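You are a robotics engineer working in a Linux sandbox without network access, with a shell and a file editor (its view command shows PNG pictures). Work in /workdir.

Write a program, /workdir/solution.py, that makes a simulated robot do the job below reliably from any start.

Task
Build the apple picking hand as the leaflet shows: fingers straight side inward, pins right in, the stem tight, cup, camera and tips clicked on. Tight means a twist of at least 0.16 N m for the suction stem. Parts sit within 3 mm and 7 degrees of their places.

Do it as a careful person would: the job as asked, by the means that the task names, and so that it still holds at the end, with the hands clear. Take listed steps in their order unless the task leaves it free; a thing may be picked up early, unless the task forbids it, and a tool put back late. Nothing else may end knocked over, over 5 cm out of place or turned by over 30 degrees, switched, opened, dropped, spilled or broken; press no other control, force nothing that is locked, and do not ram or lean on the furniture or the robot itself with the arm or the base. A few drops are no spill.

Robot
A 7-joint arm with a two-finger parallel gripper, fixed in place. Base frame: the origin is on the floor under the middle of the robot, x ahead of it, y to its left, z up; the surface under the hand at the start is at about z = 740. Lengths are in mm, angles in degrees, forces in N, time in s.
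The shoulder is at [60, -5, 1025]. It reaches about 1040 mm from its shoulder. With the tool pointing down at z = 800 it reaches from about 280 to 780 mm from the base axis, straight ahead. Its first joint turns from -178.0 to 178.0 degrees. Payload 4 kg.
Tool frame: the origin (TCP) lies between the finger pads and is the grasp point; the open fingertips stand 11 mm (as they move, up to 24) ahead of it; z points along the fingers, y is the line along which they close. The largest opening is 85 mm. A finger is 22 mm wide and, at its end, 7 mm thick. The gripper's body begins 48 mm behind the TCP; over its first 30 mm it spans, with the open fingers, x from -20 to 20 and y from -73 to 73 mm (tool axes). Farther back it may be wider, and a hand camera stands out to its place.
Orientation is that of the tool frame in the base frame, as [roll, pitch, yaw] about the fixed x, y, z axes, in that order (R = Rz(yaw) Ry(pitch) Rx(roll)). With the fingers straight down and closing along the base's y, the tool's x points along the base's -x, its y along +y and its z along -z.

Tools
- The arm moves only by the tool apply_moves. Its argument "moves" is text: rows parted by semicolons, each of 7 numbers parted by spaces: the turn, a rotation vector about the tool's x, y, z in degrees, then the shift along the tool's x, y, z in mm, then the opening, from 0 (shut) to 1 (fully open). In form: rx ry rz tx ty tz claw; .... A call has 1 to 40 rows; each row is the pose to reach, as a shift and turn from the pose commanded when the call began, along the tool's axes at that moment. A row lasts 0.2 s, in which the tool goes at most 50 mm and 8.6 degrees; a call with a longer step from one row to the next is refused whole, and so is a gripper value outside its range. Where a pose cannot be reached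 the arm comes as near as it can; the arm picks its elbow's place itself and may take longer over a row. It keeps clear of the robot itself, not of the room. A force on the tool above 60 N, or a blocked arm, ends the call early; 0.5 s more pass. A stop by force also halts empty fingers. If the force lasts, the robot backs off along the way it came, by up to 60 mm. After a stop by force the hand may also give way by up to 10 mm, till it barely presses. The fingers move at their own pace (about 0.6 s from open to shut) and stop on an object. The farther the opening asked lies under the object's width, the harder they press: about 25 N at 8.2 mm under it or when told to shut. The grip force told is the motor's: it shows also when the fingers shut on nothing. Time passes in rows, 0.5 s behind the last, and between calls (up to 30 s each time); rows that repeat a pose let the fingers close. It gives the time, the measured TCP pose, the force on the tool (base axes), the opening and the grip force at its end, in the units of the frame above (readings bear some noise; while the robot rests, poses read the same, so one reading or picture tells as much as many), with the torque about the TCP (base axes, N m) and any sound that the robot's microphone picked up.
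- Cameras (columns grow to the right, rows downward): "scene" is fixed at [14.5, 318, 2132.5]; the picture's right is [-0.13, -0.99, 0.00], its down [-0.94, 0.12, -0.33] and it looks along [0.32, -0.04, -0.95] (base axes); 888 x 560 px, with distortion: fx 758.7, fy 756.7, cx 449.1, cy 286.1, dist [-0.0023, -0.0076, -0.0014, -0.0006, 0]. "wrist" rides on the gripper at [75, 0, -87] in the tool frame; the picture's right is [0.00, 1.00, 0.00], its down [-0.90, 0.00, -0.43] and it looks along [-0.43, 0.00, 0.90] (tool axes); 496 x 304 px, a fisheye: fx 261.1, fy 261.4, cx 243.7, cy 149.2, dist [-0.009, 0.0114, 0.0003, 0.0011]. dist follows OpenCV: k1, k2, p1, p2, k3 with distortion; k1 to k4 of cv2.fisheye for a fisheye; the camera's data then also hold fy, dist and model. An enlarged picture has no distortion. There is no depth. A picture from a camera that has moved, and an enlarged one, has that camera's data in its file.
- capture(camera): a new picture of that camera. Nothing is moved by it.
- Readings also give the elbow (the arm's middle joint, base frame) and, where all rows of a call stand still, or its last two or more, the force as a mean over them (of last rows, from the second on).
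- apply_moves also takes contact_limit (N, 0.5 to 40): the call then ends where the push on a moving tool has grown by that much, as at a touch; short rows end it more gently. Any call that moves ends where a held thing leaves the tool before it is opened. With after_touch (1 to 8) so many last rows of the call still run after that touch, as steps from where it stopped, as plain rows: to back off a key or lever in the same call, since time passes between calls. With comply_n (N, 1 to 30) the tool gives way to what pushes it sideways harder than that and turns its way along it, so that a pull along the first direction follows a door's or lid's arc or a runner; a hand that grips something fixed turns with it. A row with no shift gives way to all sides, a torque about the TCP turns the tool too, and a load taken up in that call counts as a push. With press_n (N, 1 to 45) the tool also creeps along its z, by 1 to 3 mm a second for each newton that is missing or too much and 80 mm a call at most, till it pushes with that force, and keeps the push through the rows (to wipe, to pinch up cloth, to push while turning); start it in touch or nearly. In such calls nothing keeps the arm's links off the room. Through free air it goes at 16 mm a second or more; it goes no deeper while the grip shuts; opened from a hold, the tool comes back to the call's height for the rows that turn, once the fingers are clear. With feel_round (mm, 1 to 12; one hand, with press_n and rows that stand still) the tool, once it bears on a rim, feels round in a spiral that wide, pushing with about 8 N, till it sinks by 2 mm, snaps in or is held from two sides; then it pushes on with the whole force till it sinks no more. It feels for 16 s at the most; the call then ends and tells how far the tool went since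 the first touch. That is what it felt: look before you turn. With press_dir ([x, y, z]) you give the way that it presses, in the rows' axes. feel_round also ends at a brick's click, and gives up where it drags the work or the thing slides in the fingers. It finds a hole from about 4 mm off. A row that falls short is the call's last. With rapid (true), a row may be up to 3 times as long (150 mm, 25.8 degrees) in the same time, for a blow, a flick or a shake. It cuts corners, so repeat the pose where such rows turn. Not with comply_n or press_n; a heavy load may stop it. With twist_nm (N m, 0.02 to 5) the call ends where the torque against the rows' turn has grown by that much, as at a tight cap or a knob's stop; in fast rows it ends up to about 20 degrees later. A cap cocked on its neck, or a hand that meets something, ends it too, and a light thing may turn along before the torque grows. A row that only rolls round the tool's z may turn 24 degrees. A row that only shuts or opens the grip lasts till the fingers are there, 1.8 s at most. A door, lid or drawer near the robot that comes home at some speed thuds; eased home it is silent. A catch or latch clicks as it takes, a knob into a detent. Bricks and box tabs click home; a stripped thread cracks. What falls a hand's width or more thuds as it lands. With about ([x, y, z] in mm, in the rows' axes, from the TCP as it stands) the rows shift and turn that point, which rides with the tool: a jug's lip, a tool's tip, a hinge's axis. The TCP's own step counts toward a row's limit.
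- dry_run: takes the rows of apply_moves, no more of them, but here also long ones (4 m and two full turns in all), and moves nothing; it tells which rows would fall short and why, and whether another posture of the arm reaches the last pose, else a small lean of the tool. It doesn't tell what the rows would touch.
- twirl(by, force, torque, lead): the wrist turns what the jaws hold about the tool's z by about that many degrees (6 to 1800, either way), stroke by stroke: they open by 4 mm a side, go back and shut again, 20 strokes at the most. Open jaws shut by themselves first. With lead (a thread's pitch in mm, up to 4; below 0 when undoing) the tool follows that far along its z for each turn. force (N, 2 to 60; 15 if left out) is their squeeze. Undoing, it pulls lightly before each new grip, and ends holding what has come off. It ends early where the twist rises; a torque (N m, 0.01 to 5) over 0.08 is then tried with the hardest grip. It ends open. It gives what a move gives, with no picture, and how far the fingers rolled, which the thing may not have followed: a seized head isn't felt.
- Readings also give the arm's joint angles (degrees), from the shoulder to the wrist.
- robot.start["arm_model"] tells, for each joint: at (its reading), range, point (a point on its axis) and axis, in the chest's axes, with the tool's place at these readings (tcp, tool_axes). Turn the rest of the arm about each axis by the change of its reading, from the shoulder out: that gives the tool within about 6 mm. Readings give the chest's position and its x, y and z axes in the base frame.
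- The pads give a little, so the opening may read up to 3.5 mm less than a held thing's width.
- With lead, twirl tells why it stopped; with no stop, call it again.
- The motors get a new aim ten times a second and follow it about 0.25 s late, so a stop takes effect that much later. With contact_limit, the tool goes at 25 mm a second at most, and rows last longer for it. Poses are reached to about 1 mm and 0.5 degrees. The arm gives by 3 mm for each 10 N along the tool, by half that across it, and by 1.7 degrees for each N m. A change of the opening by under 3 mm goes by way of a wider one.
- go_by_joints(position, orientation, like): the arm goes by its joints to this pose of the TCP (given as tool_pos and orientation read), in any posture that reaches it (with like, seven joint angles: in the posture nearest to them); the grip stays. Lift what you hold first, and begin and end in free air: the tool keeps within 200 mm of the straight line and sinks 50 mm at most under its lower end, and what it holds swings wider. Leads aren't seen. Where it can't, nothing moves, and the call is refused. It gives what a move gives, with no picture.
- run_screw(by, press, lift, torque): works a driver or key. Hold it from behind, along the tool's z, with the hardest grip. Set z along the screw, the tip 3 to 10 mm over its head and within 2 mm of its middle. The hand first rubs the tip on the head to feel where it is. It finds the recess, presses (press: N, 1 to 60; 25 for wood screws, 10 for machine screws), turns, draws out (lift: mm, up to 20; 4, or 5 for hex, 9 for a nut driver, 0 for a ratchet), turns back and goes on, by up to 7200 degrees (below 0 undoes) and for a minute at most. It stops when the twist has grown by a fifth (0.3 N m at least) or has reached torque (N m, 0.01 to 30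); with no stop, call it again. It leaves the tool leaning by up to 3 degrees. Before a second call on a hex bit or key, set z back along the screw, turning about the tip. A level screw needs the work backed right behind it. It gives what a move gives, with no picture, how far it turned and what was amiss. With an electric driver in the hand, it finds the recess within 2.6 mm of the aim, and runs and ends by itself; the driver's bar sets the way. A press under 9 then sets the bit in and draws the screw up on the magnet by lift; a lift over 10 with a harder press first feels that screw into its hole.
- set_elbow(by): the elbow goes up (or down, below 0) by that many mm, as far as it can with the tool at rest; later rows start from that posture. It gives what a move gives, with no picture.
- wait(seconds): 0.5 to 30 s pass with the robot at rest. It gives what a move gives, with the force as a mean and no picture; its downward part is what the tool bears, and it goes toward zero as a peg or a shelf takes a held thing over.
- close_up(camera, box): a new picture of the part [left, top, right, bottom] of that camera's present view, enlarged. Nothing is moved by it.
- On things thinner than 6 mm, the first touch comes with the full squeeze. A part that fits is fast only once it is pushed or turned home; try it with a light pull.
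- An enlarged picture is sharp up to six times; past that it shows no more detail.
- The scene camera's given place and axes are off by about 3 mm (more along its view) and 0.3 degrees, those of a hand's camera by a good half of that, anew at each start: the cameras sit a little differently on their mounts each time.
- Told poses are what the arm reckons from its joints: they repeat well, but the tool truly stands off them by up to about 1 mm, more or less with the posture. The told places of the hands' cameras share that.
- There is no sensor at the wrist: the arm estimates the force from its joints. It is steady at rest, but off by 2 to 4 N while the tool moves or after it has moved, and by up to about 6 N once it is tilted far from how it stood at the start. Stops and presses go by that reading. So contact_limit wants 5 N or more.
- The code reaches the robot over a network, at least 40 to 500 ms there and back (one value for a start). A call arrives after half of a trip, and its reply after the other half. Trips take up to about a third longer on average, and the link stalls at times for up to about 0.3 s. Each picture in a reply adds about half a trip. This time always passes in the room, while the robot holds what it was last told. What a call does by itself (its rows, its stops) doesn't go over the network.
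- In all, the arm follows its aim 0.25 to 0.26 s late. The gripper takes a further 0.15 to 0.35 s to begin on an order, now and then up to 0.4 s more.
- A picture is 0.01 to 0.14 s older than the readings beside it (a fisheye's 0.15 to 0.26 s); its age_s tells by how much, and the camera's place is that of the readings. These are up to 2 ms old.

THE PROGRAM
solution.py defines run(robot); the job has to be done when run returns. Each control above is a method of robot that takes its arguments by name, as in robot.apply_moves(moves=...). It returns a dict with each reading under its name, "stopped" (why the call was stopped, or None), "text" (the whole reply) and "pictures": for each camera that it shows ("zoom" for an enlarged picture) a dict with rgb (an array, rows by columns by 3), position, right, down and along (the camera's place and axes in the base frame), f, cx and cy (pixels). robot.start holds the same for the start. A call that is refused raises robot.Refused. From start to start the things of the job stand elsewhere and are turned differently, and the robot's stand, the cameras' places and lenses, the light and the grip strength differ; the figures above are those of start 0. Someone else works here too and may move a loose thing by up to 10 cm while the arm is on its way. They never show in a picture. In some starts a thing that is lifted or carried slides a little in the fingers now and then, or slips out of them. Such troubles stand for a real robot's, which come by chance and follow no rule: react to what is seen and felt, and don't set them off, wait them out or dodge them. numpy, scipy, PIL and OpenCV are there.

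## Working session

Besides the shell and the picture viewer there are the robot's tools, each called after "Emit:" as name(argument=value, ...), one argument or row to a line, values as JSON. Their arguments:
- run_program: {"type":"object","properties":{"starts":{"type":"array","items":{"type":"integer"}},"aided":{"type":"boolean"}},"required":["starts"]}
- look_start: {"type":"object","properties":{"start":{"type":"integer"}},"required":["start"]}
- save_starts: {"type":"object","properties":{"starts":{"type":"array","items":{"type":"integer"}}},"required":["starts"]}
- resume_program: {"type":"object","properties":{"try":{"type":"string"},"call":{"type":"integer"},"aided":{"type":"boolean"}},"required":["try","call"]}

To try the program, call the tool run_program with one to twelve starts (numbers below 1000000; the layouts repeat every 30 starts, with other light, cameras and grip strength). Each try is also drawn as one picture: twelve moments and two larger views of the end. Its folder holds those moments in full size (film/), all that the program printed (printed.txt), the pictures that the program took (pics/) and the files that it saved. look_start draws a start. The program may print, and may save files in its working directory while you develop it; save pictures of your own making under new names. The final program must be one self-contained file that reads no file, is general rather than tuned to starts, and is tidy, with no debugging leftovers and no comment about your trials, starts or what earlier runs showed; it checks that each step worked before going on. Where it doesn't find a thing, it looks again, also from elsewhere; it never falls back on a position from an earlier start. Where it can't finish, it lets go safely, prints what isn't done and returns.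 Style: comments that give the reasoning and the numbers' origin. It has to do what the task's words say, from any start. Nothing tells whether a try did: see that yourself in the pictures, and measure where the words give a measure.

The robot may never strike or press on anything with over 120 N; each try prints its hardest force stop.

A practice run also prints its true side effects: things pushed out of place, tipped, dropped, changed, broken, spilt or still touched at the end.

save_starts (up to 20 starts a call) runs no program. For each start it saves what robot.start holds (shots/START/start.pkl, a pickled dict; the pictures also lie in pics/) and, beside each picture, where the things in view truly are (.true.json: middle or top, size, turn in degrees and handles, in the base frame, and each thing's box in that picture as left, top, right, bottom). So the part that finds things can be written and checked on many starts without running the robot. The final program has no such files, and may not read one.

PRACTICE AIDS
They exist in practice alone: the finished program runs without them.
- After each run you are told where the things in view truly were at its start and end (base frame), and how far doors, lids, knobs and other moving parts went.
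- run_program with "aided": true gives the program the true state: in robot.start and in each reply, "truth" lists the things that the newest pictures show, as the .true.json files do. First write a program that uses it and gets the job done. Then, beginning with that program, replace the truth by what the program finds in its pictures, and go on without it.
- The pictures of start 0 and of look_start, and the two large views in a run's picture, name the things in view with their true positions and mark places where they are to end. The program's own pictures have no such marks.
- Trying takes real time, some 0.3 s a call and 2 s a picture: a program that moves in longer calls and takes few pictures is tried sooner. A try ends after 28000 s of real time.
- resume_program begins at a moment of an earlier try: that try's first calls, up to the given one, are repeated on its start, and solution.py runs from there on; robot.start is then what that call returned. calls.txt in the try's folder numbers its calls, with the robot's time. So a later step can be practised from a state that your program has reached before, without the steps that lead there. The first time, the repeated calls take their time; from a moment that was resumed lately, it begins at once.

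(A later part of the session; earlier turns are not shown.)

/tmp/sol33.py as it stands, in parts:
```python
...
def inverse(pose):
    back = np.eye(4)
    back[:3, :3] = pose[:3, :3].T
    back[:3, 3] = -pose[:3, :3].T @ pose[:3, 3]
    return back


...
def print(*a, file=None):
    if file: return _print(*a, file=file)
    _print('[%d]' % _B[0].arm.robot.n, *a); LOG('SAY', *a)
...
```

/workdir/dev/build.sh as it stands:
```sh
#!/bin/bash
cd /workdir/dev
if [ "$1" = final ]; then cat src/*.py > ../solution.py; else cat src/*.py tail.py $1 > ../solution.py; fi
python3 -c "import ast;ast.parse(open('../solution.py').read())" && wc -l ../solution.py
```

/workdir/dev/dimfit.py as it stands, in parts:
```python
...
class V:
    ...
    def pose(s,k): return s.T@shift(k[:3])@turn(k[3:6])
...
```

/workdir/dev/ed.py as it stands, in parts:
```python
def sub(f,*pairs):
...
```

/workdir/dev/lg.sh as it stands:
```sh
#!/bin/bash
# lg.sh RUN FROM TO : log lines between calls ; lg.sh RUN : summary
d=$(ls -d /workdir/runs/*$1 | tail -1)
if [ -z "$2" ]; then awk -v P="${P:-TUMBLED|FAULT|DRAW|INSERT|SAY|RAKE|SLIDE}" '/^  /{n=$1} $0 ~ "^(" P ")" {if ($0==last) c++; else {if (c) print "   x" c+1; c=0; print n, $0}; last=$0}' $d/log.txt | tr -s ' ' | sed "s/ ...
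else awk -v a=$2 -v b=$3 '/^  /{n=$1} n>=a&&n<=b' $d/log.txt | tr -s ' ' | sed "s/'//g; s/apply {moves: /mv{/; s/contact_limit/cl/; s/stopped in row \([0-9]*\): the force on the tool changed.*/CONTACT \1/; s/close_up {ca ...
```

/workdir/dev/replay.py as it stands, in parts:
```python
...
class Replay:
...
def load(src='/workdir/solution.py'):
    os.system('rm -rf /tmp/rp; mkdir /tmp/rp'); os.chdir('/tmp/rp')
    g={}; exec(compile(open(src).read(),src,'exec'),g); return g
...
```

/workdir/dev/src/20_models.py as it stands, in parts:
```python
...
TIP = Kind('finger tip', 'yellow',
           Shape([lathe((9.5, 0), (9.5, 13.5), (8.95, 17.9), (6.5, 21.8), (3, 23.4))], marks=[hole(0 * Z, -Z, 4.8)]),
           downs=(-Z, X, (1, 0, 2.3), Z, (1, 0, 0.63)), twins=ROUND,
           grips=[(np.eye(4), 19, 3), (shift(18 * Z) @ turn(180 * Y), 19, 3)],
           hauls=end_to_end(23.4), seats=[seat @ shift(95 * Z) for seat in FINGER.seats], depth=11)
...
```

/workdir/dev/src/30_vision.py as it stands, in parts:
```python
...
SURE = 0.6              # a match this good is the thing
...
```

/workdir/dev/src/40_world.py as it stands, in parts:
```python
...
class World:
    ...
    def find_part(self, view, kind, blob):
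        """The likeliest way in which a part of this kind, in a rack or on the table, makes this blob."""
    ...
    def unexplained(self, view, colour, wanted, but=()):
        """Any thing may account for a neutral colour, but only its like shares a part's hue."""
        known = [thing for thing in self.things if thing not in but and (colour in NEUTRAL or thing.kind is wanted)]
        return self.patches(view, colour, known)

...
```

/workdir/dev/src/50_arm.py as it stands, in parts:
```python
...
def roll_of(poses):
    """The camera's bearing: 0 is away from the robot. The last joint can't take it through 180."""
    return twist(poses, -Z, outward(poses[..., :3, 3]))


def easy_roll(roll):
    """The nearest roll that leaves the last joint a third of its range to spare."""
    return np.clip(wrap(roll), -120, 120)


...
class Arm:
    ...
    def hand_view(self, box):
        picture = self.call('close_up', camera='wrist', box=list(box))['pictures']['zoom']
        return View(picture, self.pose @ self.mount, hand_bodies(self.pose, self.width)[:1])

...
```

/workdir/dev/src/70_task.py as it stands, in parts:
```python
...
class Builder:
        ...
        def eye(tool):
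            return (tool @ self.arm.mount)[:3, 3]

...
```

View /workdir/pics/m.png

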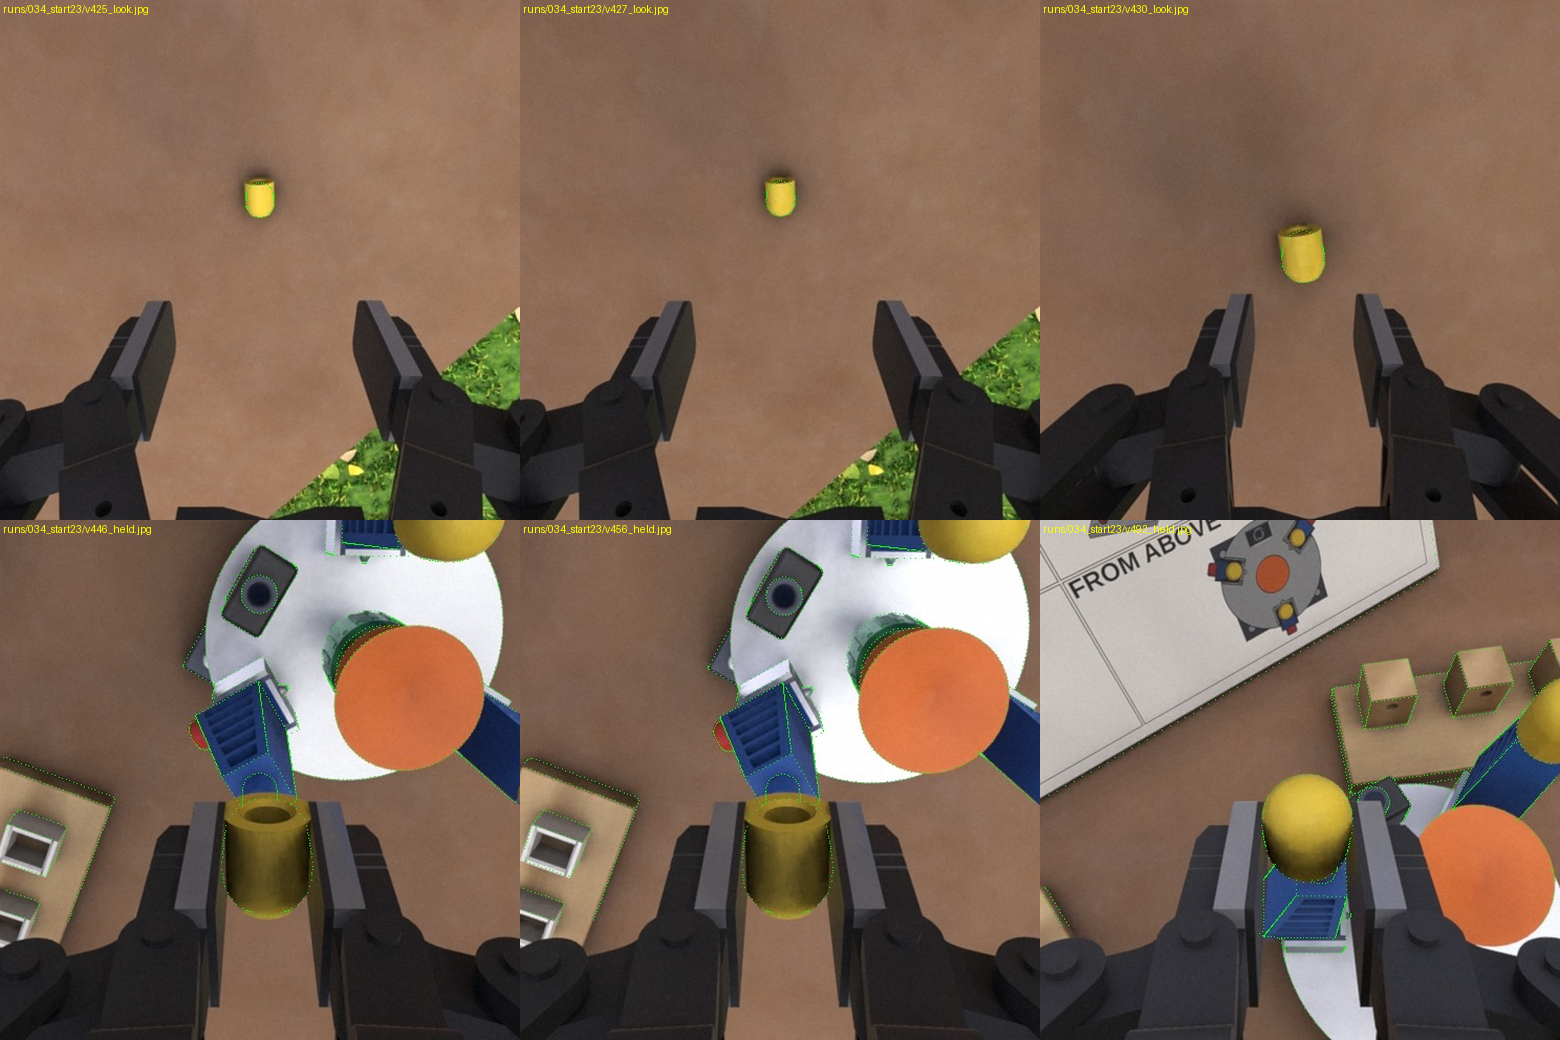

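```bash
cd /workdir/dev; sed -n 1,125p src/10_geom.py; cat > t37.py <<'E'
import sys,pickle,numpy as np, replay as R
g=R.load(); r=R.Replay('034_start23')
for i,rec in enumerate(r.recs):
    if rec[0]=='close_up' and i%1==0 and i in (110,200,303,391,446,492,500,541,567):
        T=rec[3]['things']
        print(i,' '.join('%s %.0e'%(t[0][:4],np.abs(t[1][:3,:3].T@t[1][:3,:3]-np.eye(3)).max()) for t in T), 'aim %.0e'%np.abs(rec[3]['arm']['aim'][:3,:3].T@rec[3]['arm']['aim'][:3,:3]-np.eye(3)).max())
for i in (425,427,430):
    b=R.at(g,r,i); v=b.arm.hand_view(g['WIDE']); w=b.world; TIP=g['TIP']
    w.things=[t for t in w.things if not (t.kind is TIP and t.seat is None)]
    ref=g['World'].refine
    def rf(s,view,thing,others,**k):
        x=ref(s,view,thing,others,**k); print('   ',x.pose[:3,2].round(2),'%.2f'%x.score,end=';'); return x
    g['World'].refine=rf
    for blob in w.unexplained(v,TIP.colour,TIP): w.find_part(v,TIP,blob); print()
    g['World'].refine=ref
E
python3 t37.py
```

```text
"""Builds the apple picking hand in the leaflet's order: filter, stem, cup, camera, fingers, pins, tips.

The scene camera finds the kit, and the hand camera measures it by fitting the parts' shapes to
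its pictures. Each part then goes through three steps: it is taken with a grasp that also suits
its seat; it is lined up by sight and pressed in by feel; and it is measured on its seat, and
pushed home or screwed tight. A part that has been moved or has fallen is looked for anew.
"""
import collections
import contextlib
import functools
import itertools

import cv2
import numpy as np
from scipy.spatial import ConvexHull
from scipy.spatial.transform import Rotation

# --------------------------------------------------------------------------------------
# Geometry. Poses are 4 x 4 matrices; lengths are in mm and angles in degrees.
# --------------------------------------------------------------------------------------
X, Y, Z = np.eye(3)


def unit(v):
    return v / (np.linalg.norm(v, axis=-1, keepdims=True) + 1e-18)


def dot(a, b):
    return (a * b).sum(axis=-1)


def wrap(angle):
    return (angle + 180.0) % 360.0 - 180.0


def heading(v):
    return np.degrees(np.arctan2(v[1], v[0]))


def angle_between(a, b):
    return np.degrees(np.arccos(np.clip(unit(a) @ unit(b), -1, 1)))


def shift(v):
    pose = np.eye(4)
    pose[:3, 3] = v
    return pose


def turn(rotvec):
    pose = np.eye(4)
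    pose[:3, :3] = cv2.Rodrigues(np.radians(np.asarray(rotvec, float)))[0]
    return pose


def turn_of(pose):
    return Rotation.from_matrix(pose[:3, :3]).as_rotvec(degrees=True)


def turn_about(point, rotvec):
    return shift(point) @ turn(rotvec) @ shift(-np.asarray(point))


def turn_onto(a, b):
    """The shortest turn that takes direction a to direction b."""
    return unit(np.cross(a, b) + 1e-9 * Y) * angle_between(a, b)


def frame(y, z, origin):
    pose = shift(origin)
    pose[:3, :3] = np.c_[np.cross(y, z), y, z]
    return pose


def inverse(pose):
    back = np.eye(4)
    back[:3, :3] = pose[:3, :3].T
    back[:3, 3] = -pose[:3, :3].T @ pose[:3, 3]
    return back


def place(pose, points):
    return np.asarray(points, float) @ pose[:3, :3].T + pose[:3, 3]


def apart(a, b):
    """The distance and the angle between two poses."""
    return np.linalg.norm(a[:3, 3] - b[:3, 3]), np.linalg.norm(turn_of(inverse(a) @ b))


def blend(a, b, t):
    """The pose a share t of the way from a to b."""
    pose = a @ turn(t * turn_of(inverse(a) @ b))
    pose[:3, 3] = (1 - t) * a[:3, 3] + t * b[:3, 3]
    return pose


def between(a, b, step, step_angle=7.0):
    """Poses along the straight way from a (left out) to b."""
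    length, angle = apart(a, b)
    count = int(max(length / step, angle / step_angle)) + 1
    return [blend(a, b, (k + 1) / count) for k in range(count)]


def grid(reach, step, u=X, v=Y):
    """Offsets that cover a square in the plane of u and v."""
    ticks = np.arange(-int(reach / step), int(reach / step) + 1) * step
    return (ticks[:, None, None] * u + ticks[None, :, None] * v).reshape(-1, 3)


def box(x, y, z):
    """Corners of a box; each side is a (low, high) pair or a half width."""
    spans = [(-s, s) if np.isscalar(s) else s for s in (x, y, z)]
    return np.array(list(itertools.product(*spans)), float)


def ring(radius, z, sides=36):
    a = np.arange(sides) * 2 * np.pi / sides
    return np.c_[radius * np.cos(a), radius * np.sin(a), np.full(sides, z)]


def outermost(points, way):
    """The middle of those points that lie farthest along a direction, give or take 1 mm."""
    return points[points @ way > (points @ way).max() - 1].mean(axis=0)

110 palm 1e-13 leaf 8e-16 fing 4e-16 pin  2e-15 fing 2e-16 fing 4e-16 fing 8e-16 pin 1e-15 pin 9e-16 pin 6e-16 fing 1e-15 fing 2e-15 fing 9e-16 came 1e-15 air  1e-13 suct 4e-13 suct 1e-12 aim 2e-09
200 palm 6e-11 leaf 8e-16 fing 9e-16 pin  2e-15 pin 1e-15 pin 9e-16 pin 7e-16 fing 1e-15 fing 2e-15 fing 2e-15 came 1e-15 air  6e-11 suct 6e-11 suct 6e-11 came 6e-11 fing 8e-11 fing 6e-10 aim 3e-09
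303 palm 4e-09 leaf 8e-16 fing 9e-16 pin  3e-15 fing 1e-15 fing 2e-15 fing 2e-15 came 1e-15 air  4e-09 suct 4e-09 suct 4e-09 came 4e-09 fing 4e-09 fing 4e-09 fing 6e-09 pin 1e-08 pin 4e-08 aim 3e-09
391 palm 6e-08 leaf 8e-16 fing 9e-16 pin  2e-15 fing 2e-15 came 1e-15 air  6e-08 suct 6e-08 suct 6e-08 came 6e-08 fing 2e-06 fing 2e-07 fing 7e-07 pin 7e-08 pin 1e-07 pin 1e-07 fing 2e-06 fing 7e-07 aim 3e-16
446 palm 2e-07 leaf 8e-16 fing 9e-16 pin  3e-15 came 1e-15 air  2e-07 suct 2e-07 suct 2e-07 came 2e-07 fing 2e-06 fing 4e-06 fing 8e-07 pin 2e-07 pin 3e-07 pin 3e-07 fing 2e-06 fing 8e-06 aim 9e-16
492 palm 2e-06 leaf 8e-16 fing 9e-16 pin  3e-15 came 1e-15 air  2e-06 suct 2e-06 suct 2e-06 came 2e-06 fing 4e-06 fing 6e-03 fing 2e-06 pin 2e-06 pin 2e-06 pin 2e-06 fing 4e-06 fing 1e-05 aim 5e-03
500 palm 4e-06 leaf 8e-16 fing 9e-16 pin  3e-15 came 1e-15 air  4e-06 suct 4e-06 suct 4e-06 came 4e-06 fing 7e-05 fing 6e-02 fing 4e-06 pin 4e-06 pin 4e-06 pin 4e-06 fing 6e-06 fing 1e-05 fing 6e-02 aim 4e-16
541 palm 3e-02 leaf 8e-16 fing 2e-15 pin  2e-15 came 1e-15 air  3e-02 suct 3e-02 suct 3e-02 came 3e-02 fing 3e-02 fing 9e-02 fing 3e-02 pin 3e-02 pin 3e-02 pin 3e-02 fing 3e-02 fing 3e-02 fing 6e-16 aim 4e-16
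567 palm 2e-01 leaf 8e-16 fing 3e-15 pin  2e-15 came 2e-15 air  2e-01 suct 2e-01 suct 2e-01 came 2e-01 fing 2e-01 fing 3e-01 fing 2e-01 pin 2e-01 pin 2e-01 pin 2e-01 fing 2e-01 fing 2e-01 aim 5e-17
    [-0.  0.  1.] 0.83;    [0.11 0.99 0.  ] 0.90;    [0.1 1.  0. ] 0.90;    [-0.11 -0.99 -0.  ] 0.73;    [-0.18 -0.98 -0.  ] 0.72;    [ 0.1   0.39 -0.92] 0.70;    [-0.38  0.11 -0.92] 0.47;    [-0.04 -0.4  -0.92] 0.72;    [-0.   -0.4  -0.92] 0.74;    [-0. -0. -1.] 0.60;    [ 0.1   0.84 -0.53] 0.86;    [ 0.08  0.84 -0.53] 0.87;    [-0.03 -0.85 -0.53] 0.68;    [ 0.   -0.85 -0.53] 0.67;
    [-0.  0.  1.] 0.82;    [0.11 0.99 0.  ] 0.91;    [0.1  0.99 0.  ] 0.89;    [-0.11 -0.99 -0.  ] 0.77;    [-0.07 -1.   -0.  ] 0.76;    [ 0.39  0.06 -0.92] 0.53;    [-0.38  0.11 -0.92] 0.50;    [-0.02 -0.4  -0.92] 0.71;    [-0.03 -0.4  -0.92] 0.69;    [-0.  0. -1.] 0.61;    [ 0.1   0.84 -0.53] 0.87;    [ 0.09  0.84 -0.53] 0.86;    [-0.08 -0.84 -0.53] 0.67;    [ 0.   -0.85 -0.53] 0.65;
    [-0.  0.  1.] 0.77;    [0.11 0.99 0.  ] 0.87;    [0.1  0.99 0.  ] 0.88;    [-0.17 -0.99  0.  ] 0.79;    [-0.06 -1.    0.  ] 0.62;    [ 0.39  0.07 -0.92] 0.40;    [-0.38  0.11 -0.92] 0.32;    [-0.02 -0.4  -0.92] 0.61;    [ 0.04 -0.4  -0.92] 0.64;    [-0.  0. -1.] 0.53;    [ 0.14  0.83 -0.53] 0.77;    [ 0.14  0.83 -0.53] 0.78;    [-0.1  -0.84 -0.53] 0.57;    [-0.15 -0.83 -0.53] 0.59;
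```

```bash
cd /workdir/dev; cat ed.py; cp -r src src_034; python3 - <<'E'
from ed import sub
sub(10,('''def inverse(pose):
    back = np.eye(4)
    back[:3, :3] = pose[:3, :3].T
    back[:3, 3] = -pose[:3, :3].T @ pose[:3, 3]
    return back
''','''def inverse(pose):
    """A mere transpose would double a pose's rounding errors each time that it is corrected."""
    return np.linalg.inv(pose)
'''))
sub(40,('''        return max(found, key=lambda part: part.score + 0.12 * (part.pose[2, 2] > 0.98) / part.scale, default=None)''',
'''        return max(found, key=lambda part: part.score + 0.08 * (part.pose[2, 2] > 0.98) / part.scale ** 2, default=None)'''))
sub(70,('''        world, views, first = self.world, [], easy_roll(roll_of(self.arm.pose))
''','''        world, views, part, first = self.world, [], None, easy_roll(roll_of(self.arm.pose))
'''),('''            part = min(seen, key=lambda part: np.linalg.norm(part.middle - spot), default=None)
            if part and (part.settled if self.wary else part.score >= SURE):
''','''            before, part = part, min(seen, key=lambda part: np.linalg.norm(part.middle - spot), default=None)
            # From one side alone, a part that lies on the table can pass for one that stands.
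            if part and (part.settled and (part.host or part is before) if self.wary else part.score >= SURE):
'''))
E
./build.sh; P="SAY|HELD cam|INSPECT cam|INSERT cam|FAULT cam|PLAN cam" ./lg.sh 034_start26; grep -n "\.T\b" src/*.py | cut -c1-170
```

```text
def sub(f,*pairs):
    f='/workdir/dev/src/'+[x for x in __import__('os').listdir('/workdir/dev/src') if x.startswith(str(f))][0]; s=open(f).read()
    for p in pairs:
        if len(p)==2:
            assert s.count(p[0])==1,(s.count(p[0]),p[0]); s=s.replace(*p)
        else:
            assert s.count(p[0])==1,(s.count(p[0]),p[0]); a=s.index(p[0]); b=s.index(p[1],a) if p[1] else len(s); s=s[:a]+p[2]+s[b:]
    open(f,'w').write(s)
2401 ../solution.py
81 PLAN camera [ 657.57 -130.81 738.57 -0.01 0. 168.31] tilt 0 roll -89 cost 0.0 0.2 open 36 hold [ -0. 0. 40.21 -127.28 127.28 -0
84 PLAN camera [ 657.03 -130.96 738.59 0. -0.01 168.94] tilt 0 roll -88 cost 1.0 0.0 open 44 hold [ -0. 0. 43.21 -127.28 127.28 -0
90 FAULT camera [651. 189. 918.]
93 SAY the camera slipped out of the fingers.
104 PLAN camera [735.53 225.54 772.89 -0.67 173.23 1.86] tilt 12 roll -18 cost 0.6 0.7 open 32 hold [ 2.55 0. 0.93 0. -6. 0. ] to 
108 PLAN camera [735.07 225.66 772.92 0.97 173.21 1.77] tilt 12 roll -19 cost 0.6 0.2 open 32 hold [ 2.55 0. 0.93 0. -6. 0. ] to N
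115 HELD camera moved [ 0.15 0.18 0.05 0.18 0.49 -0.18] foot [0. 0.23 0.03] match 0.72
129 PLAN camera [473.9 -46.72 773.77 143.05 108.13 2.36] tilt 49 roll 77 cost 0.6 3.2 open 32 hold [-13.04 0. 9.73 0. 50. 0. ] to 
133 PLAN camera [473.14 -48.37 773.77 142.17 109.3 2.37] tilt 49 roll 78 cost 0.6 2.7 open 32 hold [-13.04 0. 9.73 0. 50. 0. ] to 
140 HELD camera moved [-0.09 0.03 1.03 0.66 2.43 -0.09] foot [-0.43 0.14 1.59] match 0.79
142 HELD camera moved [-0. 0.06 0.01 0.14 0.04 -0.06] foot [-0.01 0.09 0.02] match 0.79
151 PLAN camera [473.28 -51.99 752.28 -71.54 67.8 71.54] tilt 49 roll 95 cost 0.3 3.1 open 32 hold [-13. 0. 37.29 0. 140. 0. ] to 
154 PLAN camera [472.87 -54.49 752.31 -71.14 68.07 71.14] tilt 50 roll 94 cost 0.3 2.8 open 32 hold [-13. 0. 37.29 0. 140. 0. ] to
161 HELD camera moved [ 0.65 0.03 -2.18 -0.07 -1.18 0.06] foot [ 0.26 0.04 -2.45] match 0.85
163 HELD camera moved [ 0.02 -0. -0.02 -0.03 0.04 0.04] foot [ 0.03 -0. -0.01] match 0.83
168 INSERT camera True [snap]
171 INSPECT camera [-0.39 0.49] match 0.85
184 SAY the finger slipped out of the fingers.
 x3
353 SAY the pin slipped out of the fingers.
 x2
433 SAY the pin is no longer where it was.
 x3
545 SAY the finger tip slipped out of the fingers.
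612 SAY The hand is built.
614 SAY calls 614 sim 1449.2 real 1206
src/10_geom.py:81:    return np.asarray(points, float) @ pose[:3, :3].T + pose[:3, 3]
src/10_geom.py:175:        heights = points @ self.planes[:, :3].T + self.planes[:, 3]
src/10_geom.py:182:        heights = points @ self.planes[:, :3].T + self.planes[:, 3] - grow
src/10_geom.py:183:        rates = (eye - points) @ self.planes[:, :3].T
src/30_vision.py:144:            nx, ny = edges.normals.T
src/30_vision.py:177:                weighted = slopes.T * found * np.where(painted, 1, 0.3) / (1 + misses ** 2)
src/30_vision.py:216:        self.outward, self.painted = outward[seen] @ body.pose[:3, :3].T, shape.painted[pick]
src/30_vision.py:244:        motions = [*axes[:3, :3].T, *(np.radians(np.cross(axis, arms)) for axis in axes[:3, :3].T),
src/30_vision.py:299:            touching = points[(points @ normals.T).argmax(axis=0)]
src/30_vision.py:304:            step = np.linalg.solve(slopes.T * weights @ slopes + 0.02 * np.eye(6), -slopes.T * weights @ beyond)
src/40_world.py:175:        offsets = offsets[np.abs(offsets[:, 0]) < 90] @ ground[:3, :3].T
src/50_arm.py:249:        right, down, along = view.pose[:3, :3].T
src/70_task.py:489:            across, abreast, axis = home[:3, :3].T
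```

```bash
cd /workdir/dev; cat src/50_arm.py; sed -n 289,352p src/70_task.py
```

```text
# --------------------------------------------------------------------------------------
# The arm.
# --------------------------------------------------------------------------------------
SHOULDER = np.array([60.0, 0.0, 1025.0])
UPPER_ARM, FOREARM, HAND = 420.8, 314.4, 309.5      # between the joints, from the arm model
FULL_OPENING = 85.0
GIVE = np.array([0.15, 0.15, 0.3])                  # mm per N along the tool's axes, as told
OUTWARD_DOWN = frame(-Y, -Z, np.zeros(3))           # fingers down, camera away from the robot
WIDE = (104, 10, 384, 290)                          # boxes of the hand camera: the surroundings,
NEAR = (144, 60, 344, 260)                          # and the held part with its seat


class Trouble(Exception):
    """A step didn't go as planned; a fresh look and another try may mend it."""


class Failure(Exception):
    """The job can't go on."""


def wrist_of(poses):
    """The wrist's centre as seen from the shoulder."""
    return poses[..., :3, 3] - HAND * poses[..., :3, 2] - SHOULDER


def twist(poses, axis, zero):
    """How far the tool is rolled from direction zero once its z is swung onto axis."""
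    x, z = poses[..., :3, 0], poses[..., :3, 2]
    x = x - (z + axis) * (dot(x, axis) / (1.000001 + dot(z, axis)))[..., None]
    return np.degrees(np.arctan2(dot(x, np.cross(zero, axis)), dot(x, zero)))


def outward(points):
    return unit((points - SHOULDER) * (1, 1, 0))


def roll_of(poses):
    """The camera's bearing: 0 is away from the robot. The last joint can't take it through 180."""
    return twist(poses, -Z, outward(poses[..., :3, 3]))


def easy_roll(roll):
    """The nearest roll that leaves the last joint a third of its range to spare."""
    return np.clip(wrap(roll), -120, 120)


def upright_tool(point, roll):
    return shift(point) @ turn(Z * (heading(point - SHOULDER) + roll)) @ OUTWARD_DOWN


def strain(poses):
    """How awkward tool poses are for the arm with its elbow up; infinite near a joint's limit."""
    z, wrist = poses[..., :3, 2], wrist_of(poses)
    span, out = np.linalg.norm(wrist, axis=-1), unit(wrist * (1, 1, 0))
    at_wrist = np.arccos(np.clip((FOREARM ** 2 + span ** 2 - UPPER_ARM ** 2) / (2 * FOREARM * span), -1, 1))
    dip = (np.arcsin(wrist[..., 2] / span) - at_wrist)[..., None]
    forearm, side = out * np.cos(dip) + Z * np.sin(dip), np.cross(Z, out)
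    above = np.cross(forearm, side)
    fifth = np.degrees(np.arctan2(dot(z, side), np.maximum(np.abs(dot(z, above)), 0.3)))
    sixth = np.degrees(np.arccos(np.clip(dot(z, forearm), -1, 1)))
    seventh = np.maximum(np.abs(twist(poses, forearm, above) + fifth), np.abs(roll_of(poses)))
    tilt = np.degrees(np.arccos(np.clip(-z[..., 2], -1, 1)))
    radius = np.linalg.norm(wrist[..., :2], axis=-1)
    cost = np.zeros(span.shape)
    # Each measure: where it begins to cost, the excess that costs 1, and where it is ruled out.
    for measure, easy, dear, limit in ((seventh, 115, 30, 183), (sixth, 100, 8, 113), (tilt, 0, 30, 63),
                                       (span, 685, 20, 724), (-span, -310, 25, -265), (-radius, -250, 30, -200)):
        cost += np.where(measure > limit, np.inf, (np.maximum(measure - easy, 0) / dear) ** 2)
    return cost


def within_reach(pose):
    """The pose, leant about its TCP as far as it takes to keep the elbow a little bent."""
    side = np.cross(Z, outward(pose[:3, 3]))
    for _ in range(60):
        if np.linalg.norm(wrist_of(pose)) <= 725:
            break
        pose = turn_about(pose[:3, 3], -side) @ pose
    return pose


def crossing(a, b, last_joint):
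    """Poses from a (left out) to b that go round the shoulder and never turn the camera past the robot.

    The tool passes through upright halfway, so that the wrist's joints don't wind up over time.
    """
    ends = []
    for pose in (a, b):
        arm = pose[:3, 3] - SHOULDER
        lean = turn_of(turn(-Z * heading(arm)) @ pose @ inverse(turn(Z * roll_of(pose)) @ OUTWARD_DOWN))
        ends.append([heading(arm), np.hypot(*arm[:2]), arm[2], roll_of(pose), *lean])
    ends[0][3] = last_joint + wrap(ends[0][3] - last_joint)     # near 180 only the joint tells the side
    straighten = min(1.0, apart(a, b)[1] / 60)
    way = [a]
    for t in np.linspace(0, 1, 121)[1:]:
        bearing, radius, height, roll, *lean = np.array([1 - t, t]) @ ends
        lean = np.array(lean) * (1 - straighten * np.sin(np.pi * t))
        way.append(within_reach(shift(SHOULDER) @ turn(Z * bearing) @ shift((radius, 0, height))
                                @ turn(lean) @ turn(Z * roll) @ OUTWARD_DOWN))
    rows = [a]
    for pose, following in zip(way[1:], way[2:]):
        length, angle = apart(rows[-1], following)
        if length > 40 or angle > 7:
            rows += between(rows[-1], pose, 40)
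    return (rows + between(rows[-1], b, 40))[1:]


def hand_bodies(tool, opening):
    return [Body(jaws_shape(round(opening)), tool), Body(WRIST, tool)]


LIMBS = [Shape([lathe((60, -60), (60, length + 50), sides=12)], spacing=50) for length in (UPPER_ARM, FOREARM)]


class Arm:
    """The robot in terms of poses. Rows count from the commanded pose, which is kept in aim."""

    def __init__(self, robot):
        self.robot, self.sounds = robot, []
        self.knocked = False        # whether the hand has met something that it didn't know of
        self.note(robot.start)
        self.aim, self.opening, self.tare = self.pose, min(self.width, FULL_OPENING), self.force
        self.mount = inverse(self.pose) @ self.camera_pose(robot.start['pictures']['wrist'])

    @staticmethod
    def camera_pose(picture):
        pose = shift(picture['position'])
        pose[:3, :3] = Rotation.from_matrix(np.c_[picture['right'], picture['down'], picture['along']]).as_matrix()
        return pose

    def note(self, reply):
        self.pose = shift(reply['tool_pos'])
        self.pose[:3, :3] = Rotation.from_euler('xyz', reply['orientation'], degrees=True).as_matrix()
        self.width, self.squeeze = reply['grip_width'], reply['finger_force']
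        self.force = np.array(reply['ft_force'], float)
        self.joints, self.elbow = np.array(reply['joint angles']), np.array(reply['elbow'])
        if reply.get('heard'):
            self.sounds.append(str(reply['heard']))

    def call(self, control, **arguments):
        try:
            reply = getattr(self.robot, control)(**arguments)
        except self.robot.Refused as refusal:
            raise Trouble(f'{control} was refused: {refusal}') from None
        if 'tool_pos' in reply:
            self.note(reply)
        return reply

    def reckon_aim(self):
        """After the robot has moved by itself: the aim is off the pose by the arm's give under its load."""
        load = (self.force - self.tare) @ self.pose[:3, :3]
        self.aim = self.pose @ shift(-GIVE * load)

    def rows(self, poses):
        steps = [inverse(self.aim) @ pose for pose in poses]
        return ';'.join(' '.join(f'{n:.3f}' for n in (*turn_of(step), *step[:3, 3], self.opening / FULL_OPENING))
                        for step in steps)

    def follow(self, poses, **limits):
        """Go through the poses, a row each. Gives the reason if the robot stopped short."""
        poses = [*poses, poses[-1]]
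        for first in range(0, len(poses), 20):      # 20 rows keep a call's turn under half a turn
            rows = poses[first:first + 20]
            stopped = self.call('apply_moves', moves=self.rows(rows), **limits)['stopped']
            if stopped:
                self.reckon_aim()
                return stopped
            self.aim = rows[-1]
        return None

    def move(self, poses, **limits):
        """Follow poses through free air; after a knock, slowly and by feel."""
        stopped = self.follow(poses, **(limits or ({'contact_limit': 15} if self.knocked else {})))
        if stopped:
            self.knocked = self.knocked or (not limits and 'force' in stopped)
            raise Trouble('the arm ' + stopped.split(';')[0])
        # Friction leaves the tool up to 0.5 mm off its aim at random; what is left is my own error.
        length, angle = apart(self.aim, self.pose)
        self.aim, self.tare = blend(self.aim, self.pose, 1.0 if length > 1.5 or angle > 1 else 0.5), self.force

    def go(self, goal, step=25.0, **limits):
        self.move(between(self.aim, goal, step), **limits)

    def grip(self, opening):
        self.opening = float(np.clip(opening, 0, FULL_OPENING))
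        for _ in range(3):      # now and then the gripper begins so late that the call is over
            self.follow([self.aim])
            if abs(self.width - self.opening) < 1.5 or (self.width > self.opening and self.squeeze > 0.6):
                break

    def pinch(self, width):
        """Hold a part lightly: 1.5 mm under its width gives about 4 N.

        With the part at the pads' edge, the gripper may squeeze hard or open again by itself.
        Then the grip is taken anew, and in the end a firm one has to do.
        """
        for _ in range(3):
            self.opening = width - 1.5
            if not self.follow([self.aim] * 10) and 0.6 < self.squeeze < 10:
                return
            self.grip(width + 8)
        self.grip(0)

    def press(self, direction, force, **options):
        """Push along a direction of the base frame, then take the load off without drawing back."""
        self.call('apply_moves', moves=self.rows([self.aim] * 8), press_n=force,
                  press_dir=[float(n) for n in direction @ self.aim[:3, :3]], **options)
        self.reckon_aim()
        pressed = self.pose
        self.follow(between(self.aim, pressed, 5))
        return pressed

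    def unwind(self, point):
        """Go by the joints to point, fingers down, in the posture that strain assumes."""
        wrist = wrist_of(upright_tool(point, 0))
        span = np.linalg.norm(wrist)
        at_shoulder = np.arccos((UPPER_ARM ** 2 + span ** 2 - FOREARM ** 2) / (2 * UPPER_ARM * span))
        second = np.degrees(np.arccos(wrist[2] / span) - at_shoulder)
        fourth = np.degrees(np.arccos((span ** 2 - UPPER_ARM ** 2 - FOREARM ** 2) / (2 * UPPER_ARM * FOREARM)))
        roll = easy_roll(self.joints[6])
        angles = Rotation.from_matrix(upright_tool(point, roll)[:3, :3]).as_euler('xyz', degrees=True)
        like = (heading(wrist), second, 0, fourth, 0, 180 - second - fourth, roll)
        self.call('go_by_joints', position=[float(n) for n in point], orientation=[float(n) for n in angles],
                  like=[float(n) for n in like])
        self.aim, self.tare = self.pose, self.force

    @property
    def wound_up(self):
        """Whether the elbow has drifted to one side, or the wrist has turned over."""
        side = unit(np.cross(Z, wrist_of(self.pose)))
        return abs((self.elbow - SHOULDER) @ side) > 120 or abs(self.joints[2]) > 80 or abs(self.joints[4]) > 130

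    def hand_view(self, box):
        picture = self.call('close_up', camera='wrist', box=list(box))['pictures']['zoom']
        return View(picture, self.pose @ self.mount, hand_bodies(self.pose, self.width)[:1])

    def scene_view(self, box):
        picture = self.call('close_up', camera='scene', box=[int(n) for n in box])['pictures']['zoom']
        limbs = [Body(limb, shift(self.elbow) @ turn(turn_onto(Z, end - self.elbow)))
                 for limb, end in zip(LIMBS, (SHOULDER, SHOULDER + wrist_of(self.pose)))]
        return View(picture, self.camera_pose(picture), hand_bodies(self.pose, self.width) + limbs)

    def calibrate_camera(self):
        """The hand camera sits a few mm off its told place; the pads in its picture show by how much."""
        view = self.hand_view(WIDE)
        view.screens, jaws = [], Body(jaws_shape(round(self.width, 1)), self.pose)
        right, down, along = view.pose[:3, :3].T
        start = view.sweep(jaws.shape, [shift(along * depth) @ jaws.pose for depth in range(-6, 7, 2)],
                           grid(6, 0.4, right, down), [])
        jaws.pose = view.fit(jaws, [], (2, 2, 3, 0.1, 0.1, 0.15), view.pose, start)
        if view.match(jaws, []) < SURE:
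            return False
        self.mount = inverse(jaws.pose) @ view.pose
        return True
        self.rack_home = None

    def rake(self, part):
        """Draw a part that the jaws can't get round toward the open, with the shut fingers' ends."""
        arm, self.fumbles = self.arm, 0
        part.doubt()
        tool, way = self.planner.rake(part)
        arm.grip(0)
        self.travel(tool @ shift(-STAND_OFF * Z))
        arm.follow(between(arm.aim, tool, 4), contact_limit=TOUCH)
        bearing = shift(-RAKE_DEPTH * Z) @ arm.press(-Z, TOUCH)
        # It goes slowly, lest a round part roll off.
        arm.follow([bearing] + between(bearing, shift(way) @ bearing, 2), contact_limit=2 * TOUCH)
        arm.go(arm.aim @ shift(-STAND_OFF * Z), step=10)
        self.wary = True

    def draw_pin(self, pin, visit):
        """Draw a pin out of its post.

        The rack is so light that any rub drags it along; it then cocks on the pin and locks.
        So the pin is levelled, which gives it 0.5 mm of play all round. Until only its point is
        in, it is held with a mere 4 N, which lets it yield as much again.
        """
        arm, rack, closing = self.arm, pin.host, self.arm.pose
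        way_out = -rack.pose[:3, 0] * np.linalg.norm(visit.exit[0])
        inside = np.clip(PIN.depth - (inverse(rack.pose @ rack.kind.slots[0]) @ pin.pose)[2, 3], 5, PIN.depth)
        level = turn_about(place(pin.pose, inside / 2 * Z), turn_onto(pin.pose[:3, 2], way_out)) @ closing
        level = shift(Z * self.pin_lifts[0]) @ level
        arm.pinch(PIN.grips[0][1])
        with self.venture():
            arm.move([level] + between(level, shift((inside - 4) * unit(way_out)) @ level, 3))
            arm.opening = 0
            arm.go(shift(way_out) @ level, step=3)
            moved = self.world.refine(arm.hand_view(WIDE), rack, [], reach=36, yaws=range(-8, 9, 2))
            dragged = (moved.pose @ inverse(rack.pose) @ pin.pose - pin.pose)[:3, 3]
            if moved.score > LIKELY and (way_out - dragged) @ unit(way_out) < inside - 2:
                self.pin_lifts.rotate(-1)
                raise Trouble('the pin took its rack along')

    def check_grip(self):
        if self.grasp and self.arm.width < self.grasp.width - 7:
            self.arm.grip(self.grasp.width + 8)
            self.grasp = None
            raise Trouble(f'the {self.kind.name} slipped out of the fingers')

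    def fit_held(self, view, hold):
        """(merit, part) for a part that was taken by this hold: it can slide along the pads and turn between them."""
        kind, tool = self.kind, self.arm.pose
        taken, pads = Body(kind.shape, tool @ hold), tool @ shift(Z * (fingertip(self.grasp.width) - 8))
        others = [thing for thing in self.world.things if thing.seat is not None]

        def fitted(pose, play, start=None):
            return Body(kind.shape, view.fit(Body(kind.shape, pose), others, play, pads, start, swell=2))

        def merit(body):
            """From 0 to 2. Of two fits that look alike, the one with less slip is the likelier."""
            length, angle = apart(pads, body.pose @ inverse(taken.pose) @ pads)
            return sum(view.match(body, others, kind.hue, way) for way in (None, tool[:3, 0])) - (length + angle) / 70

        # A freer fit may wander along the line of sight unnoticed, so it bears a handicap.
        part, play = fitted(taken.pose, (0.4, 0.3, 0.3, 0.7, 1.5, 0.7)), (2, 0.3, 3, 1.5, 15, 0.7)
        handicaps = {part: 0}
        if view.match(part, others, kind.hue, tool[:3, 0]) < 0.8:
            for angle, reach in itertools.product(range(-30, 31, 3), (1.6, 14)):
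```

```bash
cd /workdir/dev; cat tg.py; ls ../shots | tr '\n' ' '; time python3 tg.py 0 3 7 11 14 2>&1 | tail -20 | cut -c1-200; awk 'length>120{print FILENAME": "FNR}' src/*.py
```

```text
"""offline check of the scene survey on saved starts"""
import sys,glob,os,pickle,time,json,numpy as np,cv2,multiprocessing as mp
def one(d):
    cv2.setNumThreads(1); g={}; exec(''.join(open(f).read() for f in sorted(glob.glob('/workdir/dev/src/*.py'))),g); n=int(d.split('/')[-1])
    class Rb:
        start=pickle.load(open(d+'/start.pkl','rb')); Refused=KeyError
        def close_up(camera,box):
            c=dict(Rb.start['pictures']['scene']); K=np.array([[c['f'],0,c['cx']],[0,c['fy'],c['cy']],[0,0,1]]); K2=K.copy(); K2[1,1]=c['f']
            K2[:2,2]-=box[:2]; K2[:2]*=888/(box[2]-box[0])
            c['rgb']=cv2.undistort(c['rgb'],K,np.array(c['dist']),None,K2); c['f'],c['cx'],c['cy']=K2[0,0],K2[0,2],K2[1,2]; return {'pictures':{'zoom':c}}
    b=g['Builder'](Rb); w=b.world; p=next(b.glimpses_of_palm())
    if not p: return n,'no palm'
    w.things=[p]; w.things.append(w.find_leaflet(b.scene_view(p.middle,900))); v=b.overlook()
    N=dict(zip(('picker finger','locking pin','air filter','finger tip','suction stem','suction cup','camera module','camera holder','pin holder','finger holder','leaflet'),[g[k] for k in 'FINGER PIN FILTER TIP STEM CUP CAMERA HOLDER PIN_RACK FINGER_RACK LEAFLET'.split()]))
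    s=''; used=[]
    for x in json.load(open(d+'/pics/000_scene.true.json'))['things']:
        if x['name'] not in N: continue
        c=[(np.linalg.norm(t.middle-x['centre']),k) for k,t in enumerate(w.things) if t.kind is N[x['name']]]
        if c and min(c)[0]<(30 if x['name']=='leaflet' else 20): used.append(w.things[min(c)[1]])
        else: s+=' MISS '+x['name']+('(arm)' if v.read(v.cover(v.screens,5),v.project(np.array(x['centre']))) else '')
    s+=''.join(' EXTRA %s %.2f'%(t.kind.name,t.score) for t in w.things if t not in used and t.kind in g['PARTS'])
    s+=''.join(' NO '+g[k].name for k in ('HOLDER','PIN_RACK','FINGER_RACK') if not w.one(g[k]))
    L=w.one(g['LEAFLET']); im=v.rgb.copy()
    for t in w.things: q=np.round(v.edges(t,w.besides(t),2000).pixels).astype(int); im[q[:,1],q[:,0]]=(0,255,0)
    cv2.imwrite('/tmp/rq/%d.png'%n,im[...,::-1])
    return n,'L%s %d %.2f'%((L.middle-p.middle)[:2].round().astype(int),g['heading'](L.pose[:3,0]),L.score)+s
if __name__=='__main__':
    os.system('rm -rf /tmp/rq; mkdir /tmp/rq')
    res=mp.Pool(2,maxtasksperchild=6).map(one,['/workdir/shots/'+a for a in sys.argv[1:]] or glob.glob('/workdir/shots/*'),chunksize=1)
    for l in sorted({r[0]%30 for r in res}): print(' | '.join('%d %s'%r for r in sorted(res) if r[0]%30==l))
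0 1 10 105 106 107 11 12 120 121 122 123 124 125 126 127 128 129 13 130 131 132 133 134 136 14 15 150 151 152 153 154 155 156 157 158 159 16 160 161 162 163 164 166 17 18 180 181 182 183 184 185 186 187 188 189 19 2 3 4 45 46 47 48 49 5 6 7 75 76 77 78 79 8 9 0 L[ 244 -130] -2 0.78
3 L[268 109] -4 1.00
7 L[271  -3] -3 0.70
11 L[215 -28] 4 0.65 MISS suction cup(arm) MISS camera holder(arm) NO camera holder
14 L[315  20] 0 0.92 MISS camera holder(arm) EXTRA air filter 0.78 NO camera holder
real	0m22.726s
user	0m30.361s
sys	0m0.903s
```

```bash
cd /workdir/dev; cat x_drop.py; ./build.sh x_drop.py
```

```text
# dev: let go of parts on the way, to practise the recovery
_P = 0.4
_rng = None; _had = set(); _open = []
_travel = Builder.travel
def _travel2(s, goal):
    global _rng
    if _rng is None: _rng = np.random.default_rng(int(abs(s.arm.mount[0, 3]) * 1e4) + int(abs(s.whole_scene.eye[0]) * 100))
    if s.grasp:
        key = (s.kind.name, len(s.planner.free_seats(s.kind)))
        if key not in _had:
            _had.add(key)
            if _rng.random() < _P:
                way = s.planner.route(goal, s.arm.width, [Body(s.kind.shape, s.grasp.hold)])
                k = int(_rng.integers(0, len(way)))
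                if k > 8: s.arm.move(way[:k - 6]); way = way[k - 6:]; k = 6
                way = (way + [way[-1]] * 8)[:k + 8]
                _open[:] = [k, (s.grasp.width + 14) / 85]
                LOG('FAULT', s.kind.name, np.round(way[k][:3, 3]))
                s.arm.move(way); s.arm.grip(0); s.check_grip()
    _travel(s, goal)
Builder.travel = _travel2
_rows = Arm.rows
def _rows2(s, poses):
    r = _rows(s, poses).split(';')
    if _open:
        k, w = _open; _open.clear()
        for n in range(k, min(k + 4, len(r))): r[n] = r[n].rsplit(' ', 1)[0] + ' %.3f' % w
    return ';'.join(r)
Arm.rows = _rows2
_fa = Builder.fit_all
def _fa2(s, kind):
    if kind is TIP and s.planner.free_seats(FINGER) or kind is CUP and s.planner.free_seats(STEM): return
    try: _fa(s, kind)
    except Failure as e: _print('[%d] FAILED' % s.arm.robot.n, e); LOG('SAY FAILED', e); s.withdraw()
Builder.fit_all = _fa2
def print(*a, file=None):
    if file: return _print(*a, file=file)
    LOG('SAY', *a)
2440 ../solution.py
```

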